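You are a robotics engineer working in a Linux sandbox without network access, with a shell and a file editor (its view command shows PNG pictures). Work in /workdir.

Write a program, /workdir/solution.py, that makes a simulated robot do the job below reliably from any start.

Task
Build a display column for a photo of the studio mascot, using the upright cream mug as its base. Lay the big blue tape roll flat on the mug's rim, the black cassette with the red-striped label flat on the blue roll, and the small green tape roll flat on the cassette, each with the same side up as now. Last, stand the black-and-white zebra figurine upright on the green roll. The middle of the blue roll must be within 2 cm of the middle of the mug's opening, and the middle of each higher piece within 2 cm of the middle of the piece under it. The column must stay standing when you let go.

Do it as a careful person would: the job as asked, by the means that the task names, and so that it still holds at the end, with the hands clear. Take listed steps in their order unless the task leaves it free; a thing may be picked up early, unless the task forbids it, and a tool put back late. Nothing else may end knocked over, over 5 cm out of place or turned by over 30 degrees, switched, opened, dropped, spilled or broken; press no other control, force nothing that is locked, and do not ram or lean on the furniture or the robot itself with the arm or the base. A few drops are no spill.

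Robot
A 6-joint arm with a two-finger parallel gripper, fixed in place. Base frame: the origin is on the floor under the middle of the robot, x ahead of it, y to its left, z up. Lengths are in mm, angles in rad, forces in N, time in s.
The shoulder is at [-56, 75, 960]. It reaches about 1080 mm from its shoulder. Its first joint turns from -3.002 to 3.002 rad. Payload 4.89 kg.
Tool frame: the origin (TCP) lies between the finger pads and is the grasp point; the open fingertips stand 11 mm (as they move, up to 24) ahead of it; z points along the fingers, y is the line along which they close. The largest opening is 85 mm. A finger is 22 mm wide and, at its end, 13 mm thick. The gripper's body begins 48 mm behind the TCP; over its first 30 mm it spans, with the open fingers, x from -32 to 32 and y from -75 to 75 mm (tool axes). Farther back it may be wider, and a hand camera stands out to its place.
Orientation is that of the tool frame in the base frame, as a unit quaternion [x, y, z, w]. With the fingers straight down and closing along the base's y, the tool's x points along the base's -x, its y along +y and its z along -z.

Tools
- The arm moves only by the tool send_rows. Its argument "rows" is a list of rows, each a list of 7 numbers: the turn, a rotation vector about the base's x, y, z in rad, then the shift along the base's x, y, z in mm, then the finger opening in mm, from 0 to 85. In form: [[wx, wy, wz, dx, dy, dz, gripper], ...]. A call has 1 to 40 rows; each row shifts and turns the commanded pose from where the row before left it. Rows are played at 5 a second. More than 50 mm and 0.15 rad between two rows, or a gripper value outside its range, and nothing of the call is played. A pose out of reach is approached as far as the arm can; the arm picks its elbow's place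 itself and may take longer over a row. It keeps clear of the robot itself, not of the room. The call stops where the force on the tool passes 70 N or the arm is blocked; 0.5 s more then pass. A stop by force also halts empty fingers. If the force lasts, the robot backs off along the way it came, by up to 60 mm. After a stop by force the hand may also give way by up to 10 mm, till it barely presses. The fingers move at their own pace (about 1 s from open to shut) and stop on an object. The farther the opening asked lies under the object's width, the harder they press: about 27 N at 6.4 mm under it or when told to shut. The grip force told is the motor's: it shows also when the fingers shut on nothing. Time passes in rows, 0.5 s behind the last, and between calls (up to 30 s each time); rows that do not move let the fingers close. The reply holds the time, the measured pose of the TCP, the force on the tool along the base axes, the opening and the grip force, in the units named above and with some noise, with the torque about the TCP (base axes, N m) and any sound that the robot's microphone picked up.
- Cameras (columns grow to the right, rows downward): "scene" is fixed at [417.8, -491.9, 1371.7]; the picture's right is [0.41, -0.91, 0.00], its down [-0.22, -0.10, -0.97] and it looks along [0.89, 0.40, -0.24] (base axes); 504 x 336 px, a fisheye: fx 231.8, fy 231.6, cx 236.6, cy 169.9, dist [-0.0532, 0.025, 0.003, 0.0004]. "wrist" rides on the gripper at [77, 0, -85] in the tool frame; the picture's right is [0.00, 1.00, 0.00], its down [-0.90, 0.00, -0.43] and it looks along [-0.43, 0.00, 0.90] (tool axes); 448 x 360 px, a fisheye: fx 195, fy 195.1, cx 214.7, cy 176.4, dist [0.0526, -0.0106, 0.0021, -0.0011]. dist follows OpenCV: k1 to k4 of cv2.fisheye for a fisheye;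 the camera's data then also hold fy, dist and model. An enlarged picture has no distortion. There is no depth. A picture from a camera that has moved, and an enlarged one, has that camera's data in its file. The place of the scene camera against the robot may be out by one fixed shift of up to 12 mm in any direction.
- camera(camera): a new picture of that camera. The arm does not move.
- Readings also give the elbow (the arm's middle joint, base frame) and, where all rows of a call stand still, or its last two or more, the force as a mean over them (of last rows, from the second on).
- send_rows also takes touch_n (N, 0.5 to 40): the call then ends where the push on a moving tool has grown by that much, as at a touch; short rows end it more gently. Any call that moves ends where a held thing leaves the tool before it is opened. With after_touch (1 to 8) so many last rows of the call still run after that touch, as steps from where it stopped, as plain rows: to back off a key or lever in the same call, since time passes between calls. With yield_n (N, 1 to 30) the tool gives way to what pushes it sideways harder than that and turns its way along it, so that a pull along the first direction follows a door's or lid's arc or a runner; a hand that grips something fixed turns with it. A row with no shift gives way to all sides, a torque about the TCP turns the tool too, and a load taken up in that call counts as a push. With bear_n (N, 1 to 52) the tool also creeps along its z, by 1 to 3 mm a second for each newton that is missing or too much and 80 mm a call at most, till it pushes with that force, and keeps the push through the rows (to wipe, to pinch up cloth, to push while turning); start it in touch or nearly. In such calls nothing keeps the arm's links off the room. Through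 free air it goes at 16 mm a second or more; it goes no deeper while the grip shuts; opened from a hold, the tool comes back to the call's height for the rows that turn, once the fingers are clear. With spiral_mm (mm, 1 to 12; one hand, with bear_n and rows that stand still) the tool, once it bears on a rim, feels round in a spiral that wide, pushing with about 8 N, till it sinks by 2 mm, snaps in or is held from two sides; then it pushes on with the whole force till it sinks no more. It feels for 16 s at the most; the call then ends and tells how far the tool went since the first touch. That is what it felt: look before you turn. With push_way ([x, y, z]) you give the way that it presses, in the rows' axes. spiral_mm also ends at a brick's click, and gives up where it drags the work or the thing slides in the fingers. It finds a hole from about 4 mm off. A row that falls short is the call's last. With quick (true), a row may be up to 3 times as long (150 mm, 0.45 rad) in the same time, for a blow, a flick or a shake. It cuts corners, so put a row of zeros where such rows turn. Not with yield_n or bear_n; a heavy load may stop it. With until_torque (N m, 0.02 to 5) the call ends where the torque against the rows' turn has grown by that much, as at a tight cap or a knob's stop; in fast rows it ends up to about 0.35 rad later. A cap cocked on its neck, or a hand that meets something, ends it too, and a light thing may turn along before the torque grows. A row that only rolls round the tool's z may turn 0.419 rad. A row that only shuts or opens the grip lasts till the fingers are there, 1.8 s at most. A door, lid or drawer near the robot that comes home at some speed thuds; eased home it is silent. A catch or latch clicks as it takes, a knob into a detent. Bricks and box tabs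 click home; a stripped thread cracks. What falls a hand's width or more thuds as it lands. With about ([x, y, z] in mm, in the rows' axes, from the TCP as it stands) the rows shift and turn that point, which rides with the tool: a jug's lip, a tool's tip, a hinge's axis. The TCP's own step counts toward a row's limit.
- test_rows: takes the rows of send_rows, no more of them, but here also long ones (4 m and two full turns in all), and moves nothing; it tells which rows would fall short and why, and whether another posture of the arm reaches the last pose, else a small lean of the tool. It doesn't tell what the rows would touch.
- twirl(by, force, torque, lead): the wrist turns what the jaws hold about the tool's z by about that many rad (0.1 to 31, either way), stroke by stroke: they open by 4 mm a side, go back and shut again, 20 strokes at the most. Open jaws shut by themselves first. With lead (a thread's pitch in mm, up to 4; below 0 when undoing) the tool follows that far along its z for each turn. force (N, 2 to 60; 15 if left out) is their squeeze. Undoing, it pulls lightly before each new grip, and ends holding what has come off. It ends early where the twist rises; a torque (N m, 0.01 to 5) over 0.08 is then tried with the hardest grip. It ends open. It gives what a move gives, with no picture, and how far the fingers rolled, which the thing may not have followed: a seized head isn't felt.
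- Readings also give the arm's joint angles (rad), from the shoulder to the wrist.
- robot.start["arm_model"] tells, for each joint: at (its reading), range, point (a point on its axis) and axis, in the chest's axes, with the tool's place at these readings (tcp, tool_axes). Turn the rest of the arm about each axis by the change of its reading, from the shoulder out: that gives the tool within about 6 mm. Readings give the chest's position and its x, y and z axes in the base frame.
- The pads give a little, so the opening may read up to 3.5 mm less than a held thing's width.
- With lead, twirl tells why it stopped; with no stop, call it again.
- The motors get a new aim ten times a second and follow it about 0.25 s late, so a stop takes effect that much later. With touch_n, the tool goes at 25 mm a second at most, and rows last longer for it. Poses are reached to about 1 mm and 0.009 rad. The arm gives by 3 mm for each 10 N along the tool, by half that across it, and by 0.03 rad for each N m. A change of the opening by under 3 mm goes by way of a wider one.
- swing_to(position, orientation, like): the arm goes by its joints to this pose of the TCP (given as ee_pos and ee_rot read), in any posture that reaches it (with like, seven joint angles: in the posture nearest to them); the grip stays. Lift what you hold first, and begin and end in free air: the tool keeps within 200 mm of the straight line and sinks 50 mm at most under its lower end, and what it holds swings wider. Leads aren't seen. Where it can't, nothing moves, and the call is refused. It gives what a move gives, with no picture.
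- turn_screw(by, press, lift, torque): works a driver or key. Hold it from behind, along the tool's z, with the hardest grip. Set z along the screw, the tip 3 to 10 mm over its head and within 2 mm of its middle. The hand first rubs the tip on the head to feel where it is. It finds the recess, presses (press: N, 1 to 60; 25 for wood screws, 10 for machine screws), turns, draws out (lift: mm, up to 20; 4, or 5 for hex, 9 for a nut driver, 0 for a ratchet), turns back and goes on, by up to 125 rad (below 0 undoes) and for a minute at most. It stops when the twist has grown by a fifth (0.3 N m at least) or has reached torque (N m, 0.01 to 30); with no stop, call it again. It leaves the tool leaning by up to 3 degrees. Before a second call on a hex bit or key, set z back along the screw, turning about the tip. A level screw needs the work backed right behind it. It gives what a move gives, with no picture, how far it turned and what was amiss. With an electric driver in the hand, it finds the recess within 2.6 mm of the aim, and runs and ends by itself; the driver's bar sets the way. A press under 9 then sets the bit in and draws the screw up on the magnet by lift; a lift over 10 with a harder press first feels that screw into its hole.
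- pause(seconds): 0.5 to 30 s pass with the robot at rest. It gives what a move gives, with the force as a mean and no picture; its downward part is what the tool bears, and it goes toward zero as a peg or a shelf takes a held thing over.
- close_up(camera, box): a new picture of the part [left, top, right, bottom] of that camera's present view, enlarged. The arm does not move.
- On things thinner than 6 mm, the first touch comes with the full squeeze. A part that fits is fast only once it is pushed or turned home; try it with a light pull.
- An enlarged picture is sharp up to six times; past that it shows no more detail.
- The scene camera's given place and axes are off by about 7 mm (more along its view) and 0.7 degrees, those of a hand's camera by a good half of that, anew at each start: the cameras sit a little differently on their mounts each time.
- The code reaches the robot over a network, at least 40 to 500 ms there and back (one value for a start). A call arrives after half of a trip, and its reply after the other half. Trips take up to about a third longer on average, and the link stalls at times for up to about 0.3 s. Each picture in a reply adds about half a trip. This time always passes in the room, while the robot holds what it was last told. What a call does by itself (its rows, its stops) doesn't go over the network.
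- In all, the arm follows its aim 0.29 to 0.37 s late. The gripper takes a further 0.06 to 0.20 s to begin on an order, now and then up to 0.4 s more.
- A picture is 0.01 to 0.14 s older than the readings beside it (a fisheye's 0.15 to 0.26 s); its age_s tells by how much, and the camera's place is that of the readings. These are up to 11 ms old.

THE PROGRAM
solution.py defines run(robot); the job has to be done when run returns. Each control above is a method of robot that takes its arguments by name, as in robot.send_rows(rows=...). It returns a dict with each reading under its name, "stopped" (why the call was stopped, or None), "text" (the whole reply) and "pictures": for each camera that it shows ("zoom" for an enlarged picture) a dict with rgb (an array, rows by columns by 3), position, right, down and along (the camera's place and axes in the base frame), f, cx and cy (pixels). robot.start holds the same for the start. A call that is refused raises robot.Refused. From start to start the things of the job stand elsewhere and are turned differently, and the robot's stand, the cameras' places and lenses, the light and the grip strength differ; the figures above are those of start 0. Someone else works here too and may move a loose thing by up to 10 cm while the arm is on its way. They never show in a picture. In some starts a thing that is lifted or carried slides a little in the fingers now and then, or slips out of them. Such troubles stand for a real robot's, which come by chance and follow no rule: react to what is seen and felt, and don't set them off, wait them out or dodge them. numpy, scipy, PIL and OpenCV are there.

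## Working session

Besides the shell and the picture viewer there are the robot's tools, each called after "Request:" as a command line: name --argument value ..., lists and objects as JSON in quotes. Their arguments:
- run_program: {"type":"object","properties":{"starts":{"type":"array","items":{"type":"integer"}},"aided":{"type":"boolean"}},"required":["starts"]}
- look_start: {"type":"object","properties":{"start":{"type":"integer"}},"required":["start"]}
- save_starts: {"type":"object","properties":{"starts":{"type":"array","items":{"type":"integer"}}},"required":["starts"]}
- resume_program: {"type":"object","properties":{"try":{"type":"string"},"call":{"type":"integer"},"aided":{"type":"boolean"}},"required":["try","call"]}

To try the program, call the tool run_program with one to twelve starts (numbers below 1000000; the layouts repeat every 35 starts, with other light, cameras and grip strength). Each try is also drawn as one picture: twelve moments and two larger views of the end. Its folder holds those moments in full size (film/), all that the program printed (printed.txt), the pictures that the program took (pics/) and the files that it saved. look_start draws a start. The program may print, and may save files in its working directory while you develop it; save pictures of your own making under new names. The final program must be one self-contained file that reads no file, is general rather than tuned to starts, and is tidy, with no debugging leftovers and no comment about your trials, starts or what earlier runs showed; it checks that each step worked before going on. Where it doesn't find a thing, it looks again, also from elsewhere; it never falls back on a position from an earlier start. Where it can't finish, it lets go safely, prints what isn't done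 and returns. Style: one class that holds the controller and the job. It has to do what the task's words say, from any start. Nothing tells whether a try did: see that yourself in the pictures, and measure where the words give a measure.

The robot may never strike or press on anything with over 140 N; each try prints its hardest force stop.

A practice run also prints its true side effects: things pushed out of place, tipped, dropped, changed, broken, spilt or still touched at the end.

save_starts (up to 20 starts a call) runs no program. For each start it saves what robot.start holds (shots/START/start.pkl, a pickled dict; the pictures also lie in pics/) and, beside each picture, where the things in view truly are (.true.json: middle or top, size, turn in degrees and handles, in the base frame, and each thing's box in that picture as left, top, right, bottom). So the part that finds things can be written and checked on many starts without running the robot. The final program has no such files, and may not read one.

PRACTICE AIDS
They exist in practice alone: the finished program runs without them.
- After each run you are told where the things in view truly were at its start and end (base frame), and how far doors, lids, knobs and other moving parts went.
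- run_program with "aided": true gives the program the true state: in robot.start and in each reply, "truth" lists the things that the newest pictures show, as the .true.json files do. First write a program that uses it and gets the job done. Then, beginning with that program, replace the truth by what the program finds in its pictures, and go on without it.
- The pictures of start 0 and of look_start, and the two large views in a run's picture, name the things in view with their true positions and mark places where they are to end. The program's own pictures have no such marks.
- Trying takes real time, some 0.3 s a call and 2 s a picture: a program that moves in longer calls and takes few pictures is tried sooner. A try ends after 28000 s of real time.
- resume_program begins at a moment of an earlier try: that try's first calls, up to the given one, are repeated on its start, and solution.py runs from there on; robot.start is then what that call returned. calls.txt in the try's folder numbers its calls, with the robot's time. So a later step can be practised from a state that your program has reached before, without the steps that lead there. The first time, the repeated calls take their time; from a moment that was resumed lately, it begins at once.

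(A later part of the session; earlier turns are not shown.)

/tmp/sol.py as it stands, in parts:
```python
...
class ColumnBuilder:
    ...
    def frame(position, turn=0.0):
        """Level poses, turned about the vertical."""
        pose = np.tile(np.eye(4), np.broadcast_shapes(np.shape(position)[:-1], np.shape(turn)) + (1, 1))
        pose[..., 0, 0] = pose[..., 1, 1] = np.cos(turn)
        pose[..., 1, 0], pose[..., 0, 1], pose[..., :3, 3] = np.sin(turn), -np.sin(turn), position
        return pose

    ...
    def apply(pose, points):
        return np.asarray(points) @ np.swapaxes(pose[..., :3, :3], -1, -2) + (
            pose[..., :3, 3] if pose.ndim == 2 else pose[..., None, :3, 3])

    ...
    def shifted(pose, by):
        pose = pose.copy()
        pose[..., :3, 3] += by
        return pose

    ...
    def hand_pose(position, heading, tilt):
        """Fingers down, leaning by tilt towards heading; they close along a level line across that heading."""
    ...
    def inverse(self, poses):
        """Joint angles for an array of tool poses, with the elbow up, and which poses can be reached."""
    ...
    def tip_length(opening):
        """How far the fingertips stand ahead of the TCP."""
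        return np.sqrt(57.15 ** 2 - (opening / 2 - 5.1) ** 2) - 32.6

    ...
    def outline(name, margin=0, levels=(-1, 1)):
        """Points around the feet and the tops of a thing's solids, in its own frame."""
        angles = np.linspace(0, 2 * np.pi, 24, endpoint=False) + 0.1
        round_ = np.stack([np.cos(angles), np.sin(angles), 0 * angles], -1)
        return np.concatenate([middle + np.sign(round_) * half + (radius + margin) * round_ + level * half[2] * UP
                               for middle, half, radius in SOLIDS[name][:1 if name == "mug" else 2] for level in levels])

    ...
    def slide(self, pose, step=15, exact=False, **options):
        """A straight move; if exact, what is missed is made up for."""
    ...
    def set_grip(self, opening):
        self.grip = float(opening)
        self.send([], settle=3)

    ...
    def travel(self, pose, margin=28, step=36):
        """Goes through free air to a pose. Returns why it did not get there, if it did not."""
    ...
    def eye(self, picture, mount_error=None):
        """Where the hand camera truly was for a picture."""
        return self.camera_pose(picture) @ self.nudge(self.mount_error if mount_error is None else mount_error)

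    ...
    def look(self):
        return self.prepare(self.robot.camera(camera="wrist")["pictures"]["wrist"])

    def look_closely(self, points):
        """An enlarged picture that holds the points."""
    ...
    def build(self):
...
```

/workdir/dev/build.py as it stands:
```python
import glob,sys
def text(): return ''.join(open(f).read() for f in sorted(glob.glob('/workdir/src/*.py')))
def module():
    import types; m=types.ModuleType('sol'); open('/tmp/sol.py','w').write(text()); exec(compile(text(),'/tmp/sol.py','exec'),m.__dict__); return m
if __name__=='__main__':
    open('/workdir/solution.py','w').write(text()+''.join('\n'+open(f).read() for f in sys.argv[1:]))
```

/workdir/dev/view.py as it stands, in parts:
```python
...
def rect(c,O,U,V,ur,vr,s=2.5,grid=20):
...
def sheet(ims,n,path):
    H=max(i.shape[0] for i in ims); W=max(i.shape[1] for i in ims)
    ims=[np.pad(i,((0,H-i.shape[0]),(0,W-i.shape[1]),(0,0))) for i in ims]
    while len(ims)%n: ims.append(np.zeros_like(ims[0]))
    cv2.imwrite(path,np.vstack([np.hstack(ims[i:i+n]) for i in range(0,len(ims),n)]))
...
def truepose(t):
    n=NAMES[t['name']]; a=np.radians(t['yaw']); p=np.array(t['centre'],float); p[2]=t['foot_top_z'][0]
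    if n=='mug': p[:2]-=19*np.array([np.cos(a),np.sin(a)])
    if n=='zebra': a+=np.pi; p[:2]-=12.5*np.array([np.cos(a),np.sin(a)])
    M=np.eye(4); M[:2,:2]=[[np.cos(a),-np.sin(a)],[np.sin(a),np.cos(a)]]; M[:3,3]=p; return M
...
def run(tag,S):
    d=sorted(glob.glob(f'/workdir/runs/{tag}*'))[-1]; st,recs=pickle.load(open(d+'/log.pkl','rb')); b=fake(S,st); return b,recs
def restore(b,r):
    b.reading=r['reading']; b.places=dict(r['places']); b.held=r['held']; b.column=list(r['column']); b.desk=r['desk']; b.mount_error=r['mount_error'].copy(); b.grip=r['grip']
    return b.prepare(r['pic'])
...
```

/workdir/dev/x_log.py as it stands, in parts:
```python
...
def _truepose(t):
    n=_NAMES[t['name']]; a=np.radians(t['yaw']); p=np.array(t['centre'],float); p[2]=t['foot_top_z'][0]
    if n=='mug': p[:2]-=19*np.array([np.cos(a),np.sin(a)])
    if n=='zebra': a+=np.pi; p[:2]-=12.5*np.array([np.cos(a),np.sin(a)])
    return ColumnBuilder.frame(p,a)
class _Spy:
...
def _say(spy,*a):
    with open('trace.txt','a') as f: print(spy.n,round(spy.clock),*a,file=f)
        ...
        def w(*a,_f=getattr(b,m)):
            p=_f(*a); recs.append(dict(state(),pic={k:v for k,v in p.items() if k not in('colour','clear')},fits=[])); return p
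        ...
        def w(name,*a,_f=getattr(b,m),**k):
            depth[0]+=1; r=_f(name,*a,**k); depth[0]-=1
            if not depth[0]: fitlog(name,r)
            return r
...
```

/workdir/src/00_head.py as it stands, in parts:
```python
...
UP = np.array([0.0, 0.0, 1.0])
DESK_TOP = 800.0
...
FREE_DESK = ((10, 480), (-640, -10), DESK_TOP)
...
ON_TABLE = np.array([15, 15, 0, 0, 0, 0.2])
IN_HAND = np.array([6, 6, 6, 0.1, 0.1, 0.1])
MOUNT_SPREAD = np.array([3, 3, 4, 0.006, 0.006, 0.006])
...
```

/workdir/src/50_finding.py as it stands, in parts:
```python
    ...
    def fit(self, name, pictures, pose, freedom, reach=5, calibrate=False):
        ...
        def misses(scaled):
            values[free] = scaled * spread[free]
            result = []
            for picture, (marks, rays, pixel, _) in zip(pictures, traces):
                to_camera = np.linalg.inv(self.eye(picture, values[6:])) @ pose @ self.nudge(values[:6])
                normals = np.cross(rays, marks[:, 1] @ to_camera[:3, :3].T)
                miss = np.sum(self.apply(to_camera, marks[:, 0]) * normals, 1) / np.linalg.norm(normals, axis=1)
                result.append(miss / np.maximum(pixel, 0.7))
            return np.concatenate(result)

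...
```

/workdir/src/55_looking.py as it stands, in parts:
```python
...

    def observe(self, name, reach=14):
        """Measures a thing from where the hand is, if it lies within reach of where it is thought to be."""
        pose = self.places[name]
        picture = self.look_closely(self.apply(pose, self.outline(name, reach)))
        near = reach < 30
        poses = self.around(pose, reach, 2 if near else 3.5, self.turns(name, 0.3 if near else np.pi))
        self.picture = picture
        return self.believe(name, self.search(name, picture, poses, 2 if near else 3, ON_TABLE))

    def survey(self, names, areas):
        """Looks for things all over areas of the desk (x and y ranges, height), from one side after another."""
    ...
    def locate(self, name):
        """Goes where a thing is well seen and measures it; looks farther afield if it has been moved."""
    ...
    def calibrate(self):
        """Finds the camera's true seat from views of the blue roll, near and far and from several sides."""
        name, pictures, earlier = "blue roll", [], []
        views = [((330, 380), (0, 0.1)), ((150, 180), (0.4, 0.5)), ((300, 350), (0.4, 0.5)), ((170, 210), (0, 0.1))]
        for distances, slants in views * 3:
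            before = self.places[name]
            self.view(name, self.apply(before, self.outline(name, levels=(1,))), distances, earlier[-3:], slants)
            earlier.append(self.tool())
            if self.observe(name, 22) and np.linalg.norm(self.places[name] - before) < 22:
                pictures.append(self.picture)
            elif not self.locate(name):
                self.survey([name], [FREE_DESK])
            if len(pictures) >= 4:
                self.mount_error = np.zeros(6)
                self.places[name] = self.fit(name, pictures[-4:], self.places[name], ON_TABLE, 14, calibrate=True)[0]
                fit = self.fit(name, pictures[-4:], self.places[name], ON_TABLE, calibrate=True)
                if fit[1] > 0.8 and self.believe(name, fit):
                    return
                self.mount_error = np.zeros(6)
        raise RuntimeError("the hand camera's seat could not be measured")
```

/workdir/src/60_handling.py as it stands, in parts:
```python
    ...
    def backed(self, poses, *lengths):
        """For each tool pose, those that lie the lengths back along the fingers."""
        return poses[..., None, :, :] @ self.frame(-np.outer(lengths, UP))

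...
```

```bash
cd /workdir && tail -n +14 $(ls -d runs/* | tail -1)/trace.txt; cd dev; cat > b.py <<'E'
from view import *
import build
S=build.module(); b,recs=run('013',S); ims=[]
def side(b,p,Z,s=6):
    e=b.eye(p); c=dict(p,position=e[:3,3],right=e[:3,0],down=e[:3,1],along=e[:3,2])
    return rect(c,Z[:3,3],Z[:3,0],-Z[:3,2],(-35,55),(-92,10),s=s,grid=5)
for r in recs:
    if 'zebra' in r['places']:
        p=restore(b,r); Z=truepose(r['truth']['zebra']); print(np.round(b.apply(np.linalg.inv(Z),b.eye(p)[:3,3])))
        ims.append(r['pic']['rgb'][...,::-1]); 
        if len(ims)<3: cv2.imwrite(f'/tmp/side{len(ims)}.png',side(b,p,Z,8))
sheet(ims,4,'/tmp/w.png'); sheet([cv2.imread(f'/tmp/side{i}.png') for i in(1,2)],2,'/tmp/s.png')
E
python3 b.py
```

```text
10 23   #4 blue roll 0.35 31 err [-3.5, 0.1, 0.0] tilt 0.0/0
11 23   #5 blue roll 0.76 67 err [-3.3, -0.5, 0.0] tilt 0.0/0
13 26   #6 blue roll 0.24 21 err [-3.3, 1.7, 0.0] tilt 0.0/0
14 26   #7 blue roll 0.64 56 err [-2.8, -0.2, 0.0] tilt 0.0/0
16 29   #8 blue roll 0.22 19 err [-2.9, 2.1, 0.0] tilt 0.0/0
17 29   #9 blue roll 0.65 57 err [-2.9, 0.2, 0.0] tilt 0.0/0
19 32   #10 blue roll 0.11 10 err [-3.4, 2.7, 0.0] tilt 0.0/0
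20 32   #11 blue roll 0.6 53 err [-2.5, 0.8, 0.0] tilt 0.0/0
20 32 survey
22 37   #12 blue roll 1.0 88 err [-1.3, 4.5, 0.0] tilt 0.0/0
24 41   #13 blue roll 0.99 87 err [3.6, -1.1, 0.0] tilt 0.0/0
26 46   #14 blue roll 0.42 37 err [0.6, -3.7, 0.0] tilt 0.0/0
26 46 locate blue roll
28 51   #15 blue roll 0.12 11 err [3.4, 3.6, 0.0] tilt 0.0/0
29 51   #16 blue roll 0.78 69 err [1.6, 3.5, 0.0] tilt 0.0/0
31 54   #17 blue roll 0.11 10 err [4.0, 3.5, 0.0] tilt 0.0/0
32 54   #18 blue roll 0.78 69 err [1.9, 3.6, 0.0] tilt 0.0/0
34 56   #19 blue roll 0.14 12 err [1.9, 2.4, 0.0] tilt 0.0/0
35 56   #20 blue roll 0.99 87 err [2.0, 3.4, 0.0] tilt 0.0/0
37 59   #21 blue roll 0.25 22 err [2.1, 2.6, 0.0] tilt 0.0/0
38 59   #22 blue roll 0.99 87 err [2.0, 3.2, 0.0] tilt 0.0/0
38 59 survey
40 62   #23 blue roll 1.0 88 err [-0.2, 4.1, 0.0] tilt 0.0/0
42 66   #24 blue roll 0.97 85 err [0.4, 4.3, 0.0] tilt 0.0/0
44 70   #25 blue roll 0.45 40 err [-3.3, 3.7, 0.0] tilt 0.0/0
44 70 locate blue roll
46 73   #26 blue roll 0.18 16 err [-2.9, 1.6, 0.0] tilt 0.0/0
47 73   #27 blue roll 0.75 66 err [-3.3, -0.3, 0.0] tilt 0.0/0
49 76   #28 blue roll 0.38 33 err [-3.1, 0.9, 0.0] tilt 0.0/0
50 76   #29 blue roll 0.67 59 err [-2.9, -0.0, 0.0] tilt 0.0/0
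52 78   #30 blue roll 0.24 21 err [-3.3, 1.8, 0.0] tilt 0.0/0
53 78   #31 blue roll 0.65 57 err [-3.5, -0.2, 0.0] tilt 0.0/0
55 81   #32 blue roll 0.34 30 err [-3.0, 0.8, 0.0] tilt 0.0/0
56 81   #33 blue roll 0.67 59 err [-2.7, -0.5, 0.0] tilt 0.0/0
56 81 survey
58 86   #34 blue roll 1.0 88 err [-1.3, 4.3, 0.0] tilt 0.0/0
60 91   #35 blue roll 0.98 86 err [3.4, -1.1, 0.0] tilt 0.0/0
60 91   #35 blue roll 0.99 349 err [-1.0, -0.0, 0.0] tilt 0.0/0
60 91   #35 blue roll 1.0 352 err [-1.0, -0.0, 0.0] tilt 0.0/0
60 91  mount [-4.0, 0.5, 1.7, 0.1, -0.1, 0.1]
60 91   #35 desk 0.86 50 
61 101 -90 68 None
63 103 -90 68 None
65 106 -120 68 None
67 109 -150 65 None
69 111 -170 55 None
71 123 -60 68 None
73 125 -35 62 None
75 129 -90 35 None
76 129 end cpu 32
[ -4. 164.  11.]
[ -1. 150.  51.]
[ 80. 144.  21.]
[155.  91.  56.]
[172.  32.  89.]
[-85. 138.  19.]
[-149.   99.   57.]
[ -4. 154. 145.]
```

View /tmp/w.png

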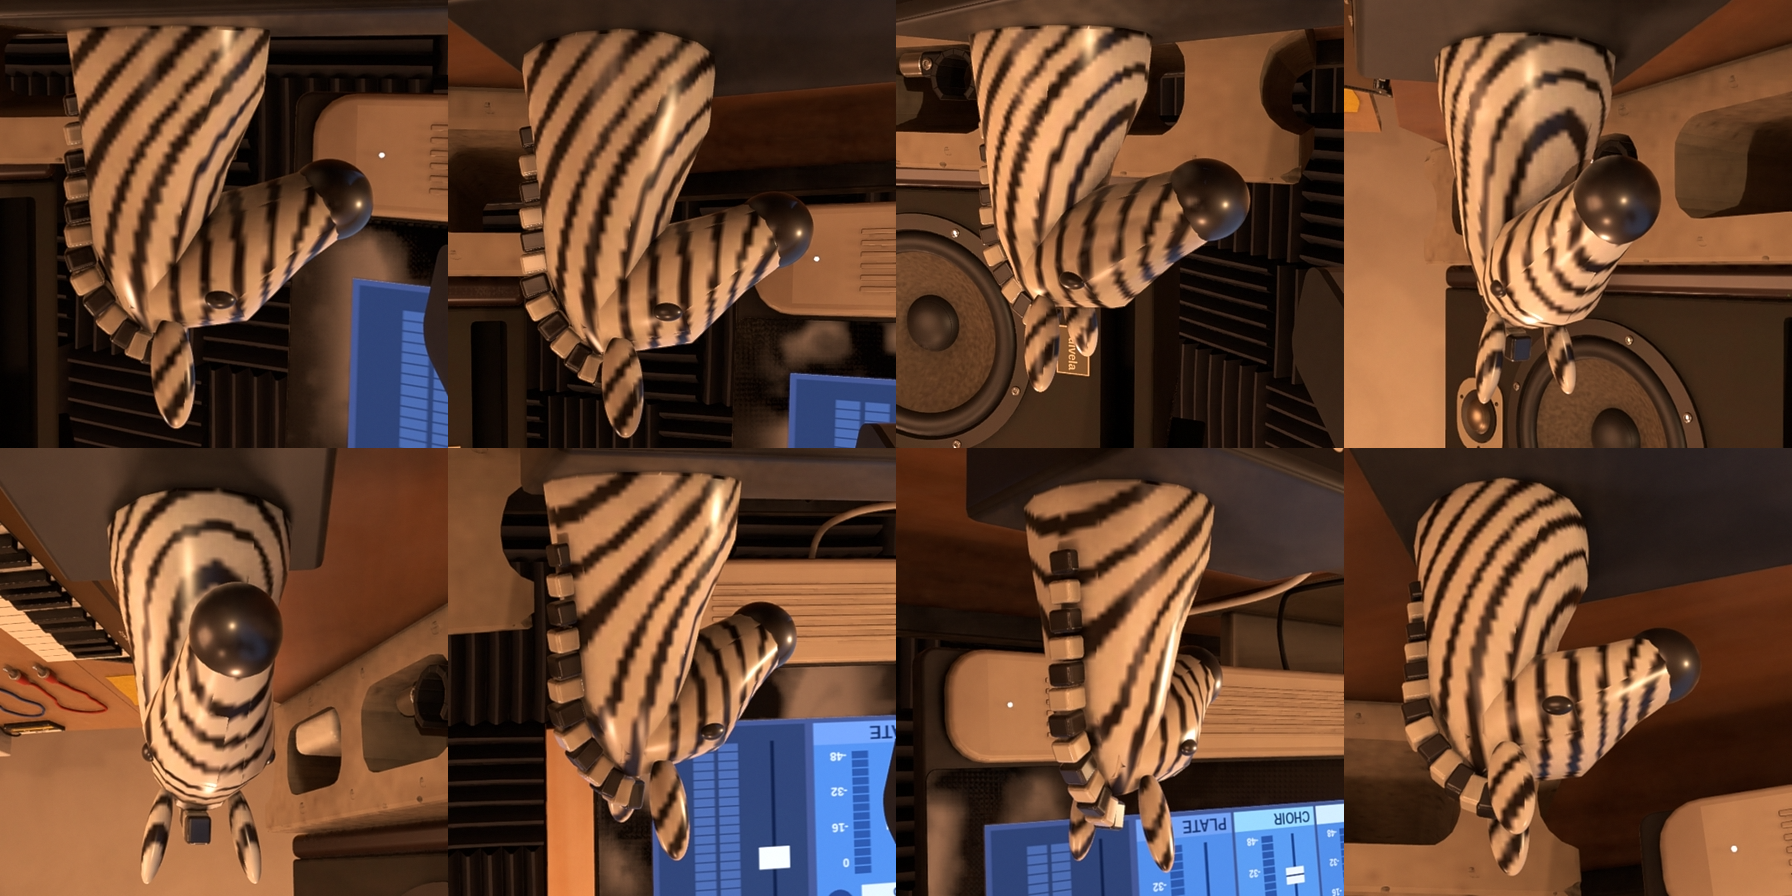

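View /tmp/s.png

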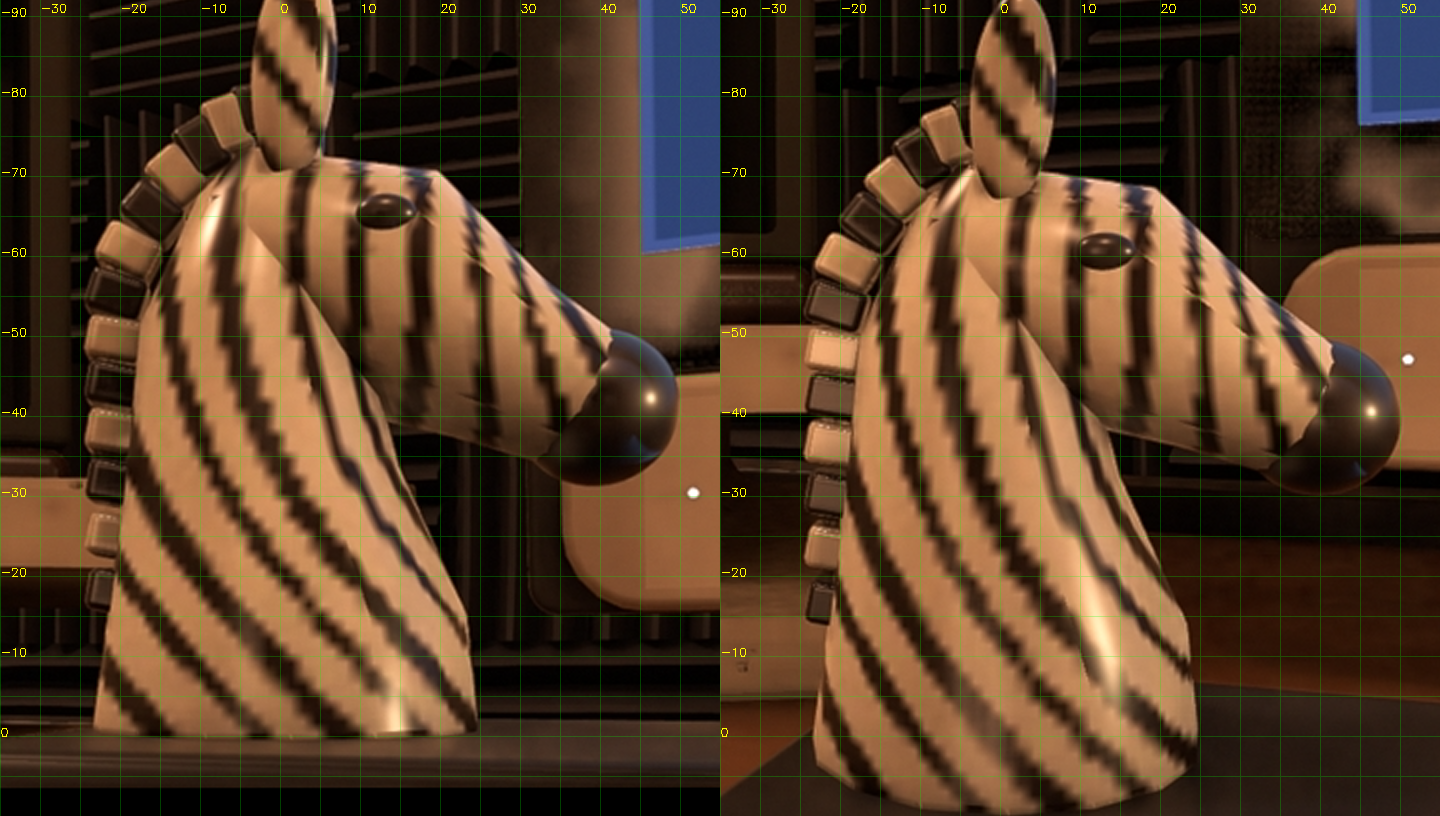

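```bash
cd /workdir && python3 - <<'E'
s=open('/workdir/src/55_looking.py').read()
s=s.replace("def observe(self, name, reach=14):","def observe(self, name, reach=14, freedom=ON_TABLE):").replace("2 if near else 3, ON_TABLE))","2 if near else 3, freedom))")
s=s.replace('''            if self.observe(name, 22) and np.linalg.norm(self.places[name] - before) < 22:
                pictures.append(self.picture)
            elif not self.locate(name):
                self.survey([name], [FREE_DESK])
''','''            if self.observe(name, 26, LOOSE):
                pictures.append(self.picture)
                self.places[name] = self.frame([*self.places[name][:2, 3], DESK_TOP])
            else:
                self.survey([name], [FREE_DESK])
''')
open('/workdir/src/55_looking.py','w').write(s)
s=open('/workdir/src/00_head.py').read()
s=s.replace("IN_HAND = np","LOOSE = np")
open('/workdir/src/00_head.py','w').write(s)
s=open('/workdir/src/60_handling.py').read()
s=s.replace("IN_HAND","LOOSE")
open('/workdir/src/60_handling.py','w').write(s)
s=open('/workdir/src/50_finding.py').read()
s=s.replace("np.maximum(pixel, 0.7)","np.maximum(pixel, 0.9)")
open('/workdir/src/50_finding.py','w').write(s)
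E
cd dev && cat > x_main.py <<'E'
def _main(spy,b):
    b.desk=b.frame([0,0,0],np.radians(-45))@b.frame([450-49,650+200,0])
    def truth(tag):
        b.look(); t=spy.truth['zebra']; _say(spy,tag,t['centre'],t['yaw'],t['tilt'],t['foot_top_z'],'tool',b.reading['ee_pos'],b.reading['opening'],b.reading['wrist_force'],b.reading['stopped']); return _truepose(t)
    Z=b.desk@b.frame([328,-1077,1013],np.radians(68)); b.places['zebra']=Z
    tests=[('top',[0,0,52],-180,0,10,60,28),('top',[0,0,48],0,0,10,60,28),('E',[12,0,44],-90,45,14,85,73),('G',[0,0,16.5],-90,72,12,70,47),('G',[0,0,15.5],-108,75,9,66,47)]
    for tag,c,h,t,d,o,w in tests:
        b.set_grip(o)
        G=Z@b.hand_pose(c,np.radians(h),np.radians(t))@b.frame([0,0,d-b.tip_length(w)])
        P=b.backed(G,65)[0]; _say(spy,'---',tag,h,t,b.inverse(G)[1],b.travel(P,margin=15))
        Z=truth('before'); b.places['zebra']=Z
        G=Z@b.hand_pose(c,np.radians(h),np.radians(t))@b.frame([0,0,d-b.tip_length(w)]); P=b.backed(G,65)[0]; b.slide(P,exact=True)
        s=b.slide(G,step=2,touch_n=1.5); truth('in')
        if s: b.slide(P); continue
        b.slide(G,exact=True); b.set_grip((o+w)/2-2); b.set_grip(0); truth('closed'); b.look_closely(b.apply(Z,b.outline('zebra',3)))
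        b.slide(b.shifted(G,15*UP),step=4); truth('lifted'); 
        b.slide(b.shifted(G,[-20,40,15]),step=36); b.slide(b.shifted(G,5*UP),step=36,exact=True); truth('shaken')
        b.slide(b.shifted(G,-5*UP),step=0.6,touch_n=2.5); b.set_grip(b.reading['opening']+5); b.set_grip(o); b.slide(P,step=5); Z=truth('after'); b.places['zebra']=Z
E
python3 build.py x_log.py x_main.py
```

```text
(no output)
```

Request:
run_program --starts '[28]' --aided true

```text
start 28: the program ran to its end; ended at 222 s after 135 calls; force stops 0; side effects: none; picture: runs/014_start28/film.png
truly, at the start (base frame, mm): masking tape middle [720.0, 24.0, 812.0], turned 115.0 degrees; mug middle [606.0, -86.0, 847.0], turned -76.0 degrees; cassette middle [846.0, 106.0, 804.0], turned -135.0 degrees; insulating tape middle [909.0, 32.0, 809.0], turned 106.0 degrees; zebra figurine middle [367.0, -671.0, 1056.0], turned -157.0 degrees
truly, at the end (base frame, mm): masking tape middle [720.0, 24.0, 812.0], turned 115.0 degrees; mug middle [606.0, -86.0, 847.0], turned -76.0 degrees; cassette middle [846.0, 106.0, 804.0], turned -135.0 degrees; insulating tape middle [909.0, 32.0, 809.0], turned 106.0 degrees; zebra figurine middle [364.0, -674.0, 1056.0], turned -162.0 degrees; direct box middle [380.0, -648.0, 992.0], turned -140.0 degrees; ground lift switch middle [416.0, -590.0, 988.0], turned to -0.0 degrees (shut 0.0, open 24.0); preamp low cut knob middle [391.0, -655.0, 893.0], turned to 40.0 degrees (shut 0.0, open 270.0); slim hard drive middle [516.0, -584.0, 980.0], turned -135.0 degrees; white drive cord middle [535.0, -674.0, 1022.0]; preamp trim knob middle [302.0, -743.0, 893.0], turned to 135.0 degrees (shut 0.0, open 270.0); compressor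 input knob middle [370.0, -662.0, 838.0], turned to 70.0 degrees (shut 0.0, open 270.0); compressor threshold knob middle [334.0, -697.0, 838.0], turned to 137.0 degrees (shut 0.0, open 270.0); trackball ball middle [237.0, -640.0, 836.0], turned -135.0 degrees; preamp gain knob middle [263.0, -782.0, 893.0], turned to 30.0 degrees (shut 0.0, open 270.0); compressor ratio knob middle [299.0, -733.0, 838.0], turned to 204.0 degrees (shut 0.0, open 270.0)
truly, parts that move: preamp low cut knob turns from 0 (shut) to 270 (open) degrees: 40 at the start, 40 to 40 on the way, 40 at the end; compressor input knob turns from 0 (shut) to 270 (open) degrees: 70 at the start, 70 to 70 on the way, 70 at the end; compressor threshold knob turns from 0 (shut) to 270 (open) degrees: 137 at the start, 137 to 137 on the way, 137 at the end; controller cue knob turns from 0 (shut) to 270 (open) degrees: 160 at the start, 160 to 160 on the way, 160 at the end; ground lift switch turns from 0 (shut) to 24 (open) degrees: -0 at the start, -0 to -0 on the way, -0 at the end; controller talk level knob turns from 0 (shut) to 270 (open) degrees: 100 at the start, 100 to 100 on the way, 100 at the end; trackball left button slides from 0 (shut) to 1 (open) mm: -0 at the start, -0 to -0 on the way, -0 at the end; trackball right button slides from 0 (shut) to 1 (open) mm: -0 at the start, -0 to -0 on the way, -0 at the end
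```

```bash
cd /workdir && cat $(ls -d runs/* | tail -1)/trace.txt | sed 's/\.0\b//g'
```

```text
2 9 --- top -180 0 True None
3 9 before [367, -671, 1056] -157 0 [1013, 1100] tool [355.2, -677.7, 1142.4] 60.5 [-0.3, 0.1, -0.3] None
7 20 in [367, -671, 1056] -157 0 [1013, 1100] tool [355.8, -674.5, 1078.8] 60.5 [-0.9, -0.2, 0.2] None
12 26 closed [367, -671, 1056] -157 0 [1013, 1100] tool [355.8, -675.7, 1079.2] 33.3 [0, -0.2, 0.5] None
15 28 lifted [367, -671, 1071] -157 1 [1027, 1115] tool [355.6, -675.5, 1093.3] 33.3 [0.1, -0.7, -1.5] None
19 33 shaken [366, -671, 1061] -157 1 [1017, 1105] tool [355, -675.9, 1083.8] 33.3 [-0.2, 0.4, -0.8] None
24 43 after [364, -670, 1056] -157 0 [1013, 1100] tool [355.3, -676, 1144.6] 60 [-0.3, -0.1, 0] None
26 51 --- top 0 0 True None
27 51 before [364, -670, 1056] -157 0 [1013, 1100] tool [352.7, -673.4, 1141] 60 [-0.2, 0.2, -0.9] None
32 63 in [364, -670, 1056] -157 0 [1013, 1100] tool [351.7, -674.4, 1073.9] 60 [0.7, -0.2, 0.4] None
36 68 closed [364, -670, 1056] -157 0 [1013, 1100] tool [352.9, -674.4, 1075.2] 34.5 [0, -0.2, -0.7] None
39 70 lifted [364, -670, 1071] -157 1 [1027, 1115] tool [353.3, -674.1, 1089.6] 34.5 [-0.1, 0.4, -1.1] None
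43 75 shaken [364, -671, 1061] -157 0 [1018, 1105] tool [352.7, -675.3, 1079.8] 34.5 [0, 0.6, -1.3] None
48 85 after [365, -671, 1056] -157 0 [1013, 1100] tool [350.9, -675.8, 1139.8] 60.4 [-0.5, 0.2, 0.3] None
50 91 --- E -90 45 True None
51 91 before [365, -671, 1056] -157 0 [1013, 1100] tool [347.6, -628.1, 1104.3] 85.2 [-0.3, 1.1, -0.4] None
56 103 in [365, -671, 1056] -157 0 [1013, 1100] tool [361.8, -670.6, 1057.3] 85.2 [-0.1, -0.6, -1.2] None
63 112 closed [363, -672, 1057] -158 1 [1013, 1101] tool [364.7, -670.5, 1057.4] 66.9 [-0.3, 0.4, -0.4] None
66 114 lifted [363, -672, 1073] -158 0 [1029, 1117] tool [364.2, -670.8, 1073.8] 66.9 [0, -0.1, -1] None
72 122 shaken [363, -672, 1062] -158 0 [1019, 1106] tool [364.6, -670.4, 1063.2] 66.9 [-0.2, -0.3, -1.1] None
77 133 after [362, -671, 1056] -157 0 [1013, 1100] tool [347.1, -626.8, 1104.1] 84.8 [-0.7, -0.2, 0.4] None
79 137 --- G -90 72 True None
80 137 before [362, -671, 1056] -157 0 [1013, 1100] tool [324.8, -611.9, 1051.8] 69.8 [-0.4, -0.3, -0.5] None
86 150 in [362, -671, 1056] -158 0 [1013, 1100] tool [349.1, -667.2, 1032.8] 69.8 [-1.1, 0.8, 0.6] None
91 157 closed [362, -671, 1056] -158 0 [1013, 1100] tool [347, -667.1, 1032.3] 44.5 [0.4, -0.5, -0.3] None
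94 159 lifted [361, -671, 1072] -158 0 [1029, 1116] tool [346.1, -667.5, 1048.4] 44.5 [0, 0.4, -1.4] None
100 167 shaken [362, -672, 1060] -158 0 [1017, 1104] tool [346.3, -667.9, 1036.4] 44.5 [-0.5, 0.4, -0.7] None
105 177 after [362, -672, 1056] -158 0 [1013, 1100] tool [321.1, -609.2, 1052.7] 69.9 [-0.8, 0.9, 0.2] None
107 180 --- G -108 75 True None
108 180 before [362, -672, 1056] -158 0 [1013, 1100] tool [346.1, -601.5, 1047.7] 65.7 [0.1, 0.9, 0.1] None
114 193 in [363, -674, 1056] -162 0 [1013, 1100] tool [347.7, -664.5, 1031.8] 65.7 [-0.1, -0.5, -0.5] None
121 202 closed [362, -674, 1056] -162 0 [1013, 1100] tool [349.4, -664.7, 1031.5] 43.7 [-0.6, 0.3, 0.3] None
124 204 lifted [363, -673, 1072] -162 0 [1029, 1116] tool [350.4, -663.8, 1047.4] 43.7 [0, 0, -1.4] None
130 212 shaken [362, -673, 1061] -162 0 [1018, 1105] tool [349.3, -663.7, 1036.2] 43.7 [-0.8, -0.2, -0.2] None
135 222 after [364, -674, 1056] -162 0 [1013, 1100] tool [346.7, -602.8, 1048] 66.4 [0.5, -0.1, -0.3] None
135 222 end cpu 2
```

```bash
cd /workdir; ls; ls src dev; wc -l src/*; cat src/00_head.py src/10_geometry.py
```

```text
dev
pics
pose.pkl
runs
shots
solution.py
src
start0
tab.py
tab.txt
tab2.py
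tab3.py
dev:
a.py
b.py
build.py
explib.py
room.py
view.py
x_desk.py
x_log.py
x_main.py

src:
00_head.py
10_geometry.py
20_motion.py
30_camera.py
40_marks.py
50_finding.py
55_looking.py
60_handling.py
70_job.py
   97 src/00_head.py
  180 src/10_geometry.py
  124 src/20_motion.py
   62 src/30_camera.py
   52 src/40_marks.py
  126 src/50_finding.py
  136 src/55_looking.py
  135 src/60_handling.py
   33 src/70_job.py
  945 total
"""Builds the mascot column: blue roll, cassette, green roll and zebra, stacked on the mug.

The hand camera finds the desk and the things on it. Every move is checked beforehand against a box
model of the furniture, every piece is measured again in the fingers, set down by touch and looked at.
Lengths are in mm and angles in rad. Poses are 4 x 4 matrices in the base frame.
"""
import cv2
import numpy as np
from scipy.ndimage import gaussian_filter1d
from scipy.optimize import least_squares
from scipy.spatial.transform import Rotation

UP = np.array([0.0, 0.0, 1.0])
DESK_TOP = 800.0
NO_WAY = "no free way"

# The furniture in the desk's own frame (origin under its front left corner, x to the back, y to the left):
# middle x, y, length, width, turn in degrees, foot, top.
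FURNITURE = {
    "wall": (825, -1250, 50, 3800, 0, 0, 2500),
    "desk": (350, -800, 700, 1600, 0, 770, 800),
    "piano": (110, -930, 280, 1210, 0, 660, 745),
    "shelf": (480, -725, 380, 1450, 0, 953, 972),
    "left post": (482, -9, 375, 18, 0, 800, 953),
    "middle post": (520, -500, 300, 30, 0, 800, 953),
    "rack": (585, -262, 170, 485, 0, 800, 930),
    "preamps": (502, -1205, 335, 450, 0, 800, 953),
    "recorder": (238, -67, 104, 100, -78, 800, 896),
    "interface": (281, -538, 164, 170, -91, 800, 860),
    "controller": (300, -805, 220, 340, 0, 800, 905),
    "keyboard": (130, -839, 115, 422, 0, 800, 817),
    "trackball": (162, -1135, 245, 100, 0, 800, 858),
    "synth": (215, -1428, 190, 445, 0, 800, 885),
    "synth keys": (62, -1428, 115, 445, 0, 800, 850),
    "left block": (442, -131, 397, 260, -62, 972, 1064),
    "left speaker": (487, -130, 330, 246, -68, 1064, 1304),
    "left top speaker": (453, -121, 382, 220, -64, 1304, 1519),
    "right block": (507, -1336, 397, 260, 62, 972, 1064),
    "right speaker": (540, -1410, 330, 246, 58, 1064, 1304),
    "right top speaker": (505, -1400, 390, 230, 60, 1304, 1519),
    "screen": (472, -748, 55, 652, 0, 1025, 1470),
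    "shelf clutter": (470, -730, 280, 470, 0, 972, 1005),
    "direct box": (327, -1040, 124, 76, -95, 972, 1013),
    "side table": (-675, -1950, 1350, 600, 0, 720, 750),
    "lamp shade": (240, 490, 150, 280, 0, 1170, 1360),
    "lamp pole": (260, 583, 40, 40, 0, 0, 1300),
}

# The things as prisms in their own frames (origin in the middle of the foot): middle, half sizes, corner radius.
SOLIDS = {
    "mug": [((0, 0, 47.5), (0, 0, 47.5), 39.0), ((0, 0, 52), (0, 0, 36), 77.0)],
    "blue roll": [((0, 0, 12.5), (0, 0, 12.5), 56.0)],
    "cassette": [((0, 0, 4.5), (50, 32, 4.5), 0.0)],
    "green roll": [((0, 0, 9.5), (0, 0, 9.5), 31.0)],
    "zebra": [((0, 0, 22), (2, 0, 22), 23.0), ((12, 0, 65), (24, 2, 22), 12.0)],
}
HEIGHT = {"mug": 95, "blue roll": 25, "cassette": 9, "green roll": 19, "zebra": 87}
ORDER = list(HEIGHT)

# For each piece: the opening to come with, the width between the pads, the opening to let go with.
GRIPS = {"blue roll": (44, 19, 36), "cassette": (85, 64, 80), "green roll": (85, 62, 80), "zebra": (70, 40, 62)}

# In the desk's frame: the lamp's bulb, and where things may lie (x range, y range, height).
LAMP = (235, 425, 1244)
FREE_DESK = ((10, 480), (-640, -10), DESK_TOP)
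BOX_TOP = ((280, 376), (-1110, -970), 1013)

# Weights on the logs of red, green and blue. Each gives about 1 across an edge out of such a colour.
BRIGHT, BLUE, GREEN, RED, PALE = np.array([[0.4, 0.4, 0.4], [-0.6, 0, 0.6], [-0.8, 1.6, -0.8], [1.4, -1.4, 0], [-2, 0, 2]])

# How far a fit may move a pose: shifts and turns along its own axes.
ON_TABLE = np.array([15, 15, 0, 0, 0, 0.2])
LOOSE = np.array([6, 6, 6, 0.1, 0.1, 0.1])
MOUNT_SPREAD = np.array([3, 3, 4, 0.006, 0.006, 0.006])

# The arm: upper arm, forearm, the wrist's offset beside the arm's plane, wrist link, wrist to TCP.
UPPER_ARM, FOREARM, WRIST_SIDE, WRIST_LINK, HAND_LENGTH = 425.0, 392.0, 134.0, 100.0, 242.1


class ColumnBuilder:
    def __init__(self, robot):
        self.robot = robot
        self.reading = robot.start
        model = robot.start["arm_model"]
        self.base = np.add(model["point"][0], robot.start["chest position"])
        self.limits = np.delete(model["range"], 2, axis=0)
        self.mount = np.linalg.inv(self.tool()) @ self.camera_pose(robot.start["pictures"]["wrist"])
        self.mount_error = np.zeros(6)
        self.grip = 85.0
        self.desk = None
        self.places = {}
        self.column = ["mug"]
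        self.held = None
        self.picture = None
        self.lost_at = None
        self.marks = self.make_marks()
        self.random = np.random.default_rng(0)

    # ---- Geometry

    @staticmethod
    def frame(position, turn=0.0):
        """Level poses, turned about the vertical."""
        pose = np.tile(np.eye(4), np.broadcast_shapes(np.shape(position)[:-1], np.shape(turn)) + (1, 1))
        pose[..., 0, 0] = pose[..., 1, 1] = np.cos(turn)
        pose[..., 1, 0], pose[..., 0, 1], pose[..., :3, 3] = np.sin(turn), -np.sin(turn), position
        return pose

    @staticmethod
    def grid(*axes):
        """Every combination of the values, a row each."""
        return np.stack(np.meshgrid(*axes, indexing="ij"), -1).reshape(-1, len(axes)).astype(float)

    @staticmethod
    def turn_of(pose):
        return np.arctan2(pose[1, 0], pose[0, 0])

    @staticmethod
    def apply(pose, points):
        return np.asarray(points) @ np.swapaxes(pose[..., :3, :3], -1, -2) + (
            pose[..., :3, 3] if pose.ndim == 2 else pose[..., None, :3, 3])

    @staticmethod
    def nudge(six):
        """The pose for a shift and a rotation vector."""
        pose = np.tile(np.eye(4), six.shape[:-1] + (1, 1))
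        pose[..., :3, :3], pose[..., :3, 3] = Rotation.from_rotvec(six[..., 3:]).as_matrix(), six[..., :3]
        return pose

    @staticmethod
    def shifted(pose, by):
        pose = pose.copy()
        pose[..., :3, 3] += by
        return pose

    @staticmethod
    def hand_pose(position, heading, tilt):
        """Fingers down, leaning by tilt towards heading; they close along a level line across that heading."""
        heading, tilt = np.broadcast_arrays(heading, tilt)
        pose = np.zeros(heading.shape + (4, 4))
        pose[..., :3, 1] = np.stack([-np.sin(heading), np.cos(heading), 0 * tilt], -1)
        pose[..., :3, 2] = np.stack([np.sin(tilt) * np.cos(heading), np.sin(tilt) * np.sin(heading), -np.cos(tilt)], -1)
        pose[..., :3, 0] = np.cross(pose[..., :3, 1], pose[..., :3, 2])
        pose[..., :3, 3], pose[..., 3, 3] = position, 1
        return pose

    def tool(self):
        pose = np.eye(4)
        pose[:3, :3], pose[:3, 3] = Rotation.from_quat(self.reading["ee_rot"]).as_matrix(), self.reading["ee_pos"]
        return pose

    def joints(self):
        return np.delete(self.reading["joint angles"], 2)

    def on_desk(self, points):
        """Base-frame points in the desk's frame."""
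        return self.apply(np.linalg.inv(self.desk), points)

    # ---- The arm's shape and its clearance

    def forward(self, joints):
        """Tool poses and the centres of balls that cover the arm, for an array of joint angles."""
        swing, lift, bend, pitch, side, roll = np.moveaxis(joints, -1, 0)[..., None]
        ahead = np.concatenate([np.cos(swing), np.sin(swing), 0 * swing], -1)
        beside = np.cross(UP, ahead)
        elbow = self.base + UPPER_ARM * (np.sin(lift) * ahead + np.cos(lift) * UP)
        wrist = elbow + FOREARM * (np.sin(lift + bend) * ahead + np.cos(lift + bend) * UP)
        lean = lift + bend - pitch
        link = np.cos(lean) * ahead - np.sin(lean) * UP
        z = np.sin(side) * np.cross(link, -beside) + np.cos(side) * beside
        x = -np.cos(roll) * link - np.sin(roll) * np.cross(z, link)
        knuckle = wrist + WRIST_SIDE * beside
        root = knuckle + WRIST_LINK * link
        pose = np.zeros(joints.shape[:-1] + (4, 4))
        pose[..., :3, :] = np.stack([x, np.cross(z, x), z, root + HAND_LENGTH * z], -1)
        pose[..., 3, 3] = 1
        balls = [(self.base + 138 * beside + k * (elbow - self.base), 68) for k in np.linspace(0, 1, 7)]
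        balls += [(elbow + k * beside, 68) for k in (0, 70, 165)]
        balls += [(elbow + 7 * beside + k * (wrist - elbow), 46) for k in np.linspace(0.15, 1, 10)]
        balls += [(wrist + k * beside, 46) for k in (-25, 40, 70, 100)]
        balls += [(knuckle + k * link, 45) for k in (-32, 0, 33, 66)]
        balls += [(root + k * z, 43) for k in (-36, -10, 15, 40, 65, 90, 115)]
        return pose, np.stack([b[0] for b in balls], -2), np.array([b[1] for b in balls])

    def inverse(self, poses):
        """Joint angles for an array of tool poses, with the elbow up, and which poses can be reached."""
        x, z = poses[..., :3, 0], poses[..., :3, 2]
        root = poses[..., :3, 3] - HAND_LENGTH * z - self.base
        radius = np.maximum(np.hypot(root[..., 0], root[..., 1]), WRIST_SIDE)
        swing = np.arctan2(root[..., 1], root[..., 0]) - np.arcsin(WRIST_SIDE / radius)
        ahead = np.stack([np.cos(swing), np.sin(swing), 0 * swing], -1)
        beside = np.cross(UP, ahead)
        side = np.arccos(np.clip(np.sum(z * beside, -1), -1, 1))
        link = np.cross(z, beside) / np.maximum(np.sin(side), 1e-6)[..., None]
        wrist = root - WRIST_LINK * link
        out, high = np.sum(wrist * ahead, -1), wrist[..., 2]
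        cosine = (out ** 2 + high ** 2 - UPPER_ARM ** 2 - FOREARM ** 2) / (2 * UPPER_ARM * FOREARM)
        bend = np.arccos(np.clip(cosine, -1, 1))
        lift = np.arctan2(out, high) - np.arctan2(FOREARM * np.sin(bend), UPPER_ARM + FOREARM * np.cos(bend))
        pitch = lift + bend - np.arctan2(-link[..., 2], np.sum(link * ahead, -1))
        roll = np.arctan2(-np.sum(x * np.cross(z, link), -1), -np.sum(x * link, -1))
        joints = np.stack([swing, lift, bend, pitch, side, roll], -1)
        within = np.all((joints > self.limits[:, 0] + 0.04) & (joints < self.limits[:, 1] - 0.04), -1)
        return joints, within & (np.sin(side) > 0.35) & (radius > 230)

    @staticmethod
    def tip_length(opening):
        """How far the fingertips stand ahead of the TCP."""
        return np.sqrt(57.15 ** 2 - (opening / 2 - 5.1) ** 2) - 32.6

    def hand_parts(self, opening, spacing=10):
        """Points on the surface of each part of the hand, in the tool's frame."""
        def box(*spans):
            grid = self.grid(*[np.linspace(low, high, int(abs(high - low) / spacing) + 2) for low, high in spans])
            return grid[np.any(np.isclose(grid[..., None], spans), axis=(1, 2))]

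        half, tip = opening / 2, self.tip_length(opening)
        link = box((-20, 20), (-7, 7), (0, 1))
        link = np.concatenate([link * [1, 1, 0] + [0, 13 + k * (half - 8), -81 + k * (tip + 44)]
                               for k in np.linspace(0, 1, 6)])
        side = [box((-11, 11), (half, half + 7.5), (tip - 37, tip)),
                box((-11, 11), (half + 7.5, half + 13), (tip - 37, tip - 5)),
                box((-11, 11), (half, half + 30), (tip - 56, tip - 37)),
                box((-11, 11), (58, 75), (-96, -30)), link]
        camera = self.apply(self.mount, box((-17, 17), (-15, 15), (-30, 0)))
        return side + [part * [1, -1, 1] for part in side] + [
            box((-22, 22), (-42, 42), (-100, -46)), box((-59, -35), (-18, 18), (-123, -86)),
            box((38, 75), (-8, 8), (-128, -105)), camera]

    def obstacles(self, without=()):
        """Upright prisms with rounded corners: pose, half sizes, corner radius."""
        found = [(self.desk @ self.frame([x, y, (foot + top) / 2], np.radians(turn)),
                  np.array([length, width, top - foot]) / 2, 0.0)
                 for name, (x, y, length, width, turn, foot, top) in FURNITURE.items() if name not in without]
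        for name, pose in self.places.items():
            if name not in without:
                found += self.solids(name, pose)
        return found

    def solids(self, name, pose):
        return [(pose @ self.frame(middle), np.array(half, float), radius) for middle, half, radius in SOLIDS[name]]

    def gap(self, points, radii, obstacles, enough):
        """For each set of balls, the smallest distance to an obstacle; no more than enough."""
        middle = (points.min(-2) + points.max(-2)) / 2
        bound = (np.linalg.norm(points - middle[:, None], axis=-1) + radii).max(-1)
        smallest = np.full(len(points), float(enough))

        def distance(at, pose, half, radius):
            local = np.abs((at - pose[:3, 3]) @ pose[:3, :3]) - half
            flat = np.hypot(np.maximum(local[..., 0], 0), np.maximum(local[..., 1], 0)) - radius
            flat += np.minimum(np.maximum(local[..., 0], local[..., 1]), 0)
            return (np.hypot(np.maximum(flat, 0), np.maximum(local[..., 2], 0))
                    + np.minimum(np.maximum(flat, local[..., 2]), 0))

        for obstacle in obstacles:
            near = distance(middle, *obstacle) - bound < smallest
            if near.any():
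                smallest[near] = np.minimum(smallest[near], (distance(points[near], *obstacle) - radii).min(-1))
        return smallest

    def clearance(self, joints, opening=None, without=(), enough=40, spacing=10):
        """Room around the arm, the hand and what it holds, for each row of joint angles."""
        poses, balls, radii = self.forward(joints)
        hand = self.hand_parts(self.grip if opening is None else opening, spacing)
        if self.held:
            hand.append(self.apply(self.held[1], self.outline(self.held[0])))
        arm = self.gap(balls, radii, self.obstacles(), enough)
        return np.minimum(arm, self.gap(self.apply(poses, np.concatenate(hand)), 0, self.obstacles(without), enough))

    @staticmethod
    def outline(name, margin=0, levels=(-1, 1)):
        """Points around the feet and the tops of a thing's solids, in its own frame."""
        angles = np.linspace(0, 2 * np.pi, 24, endpoint=False) + 0.1
        round_ = np.stack([np.cos(angles), np.sin(angles), 0 * angles], -1)
        return np.concatenate([middle + np.sign(round_) * half + (radius + margin) * round_ + level * half[2] * UP
                               for middle, half, radius in SOLIDS[name][:1 if name == "mug" else 2] for level in levels])
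```

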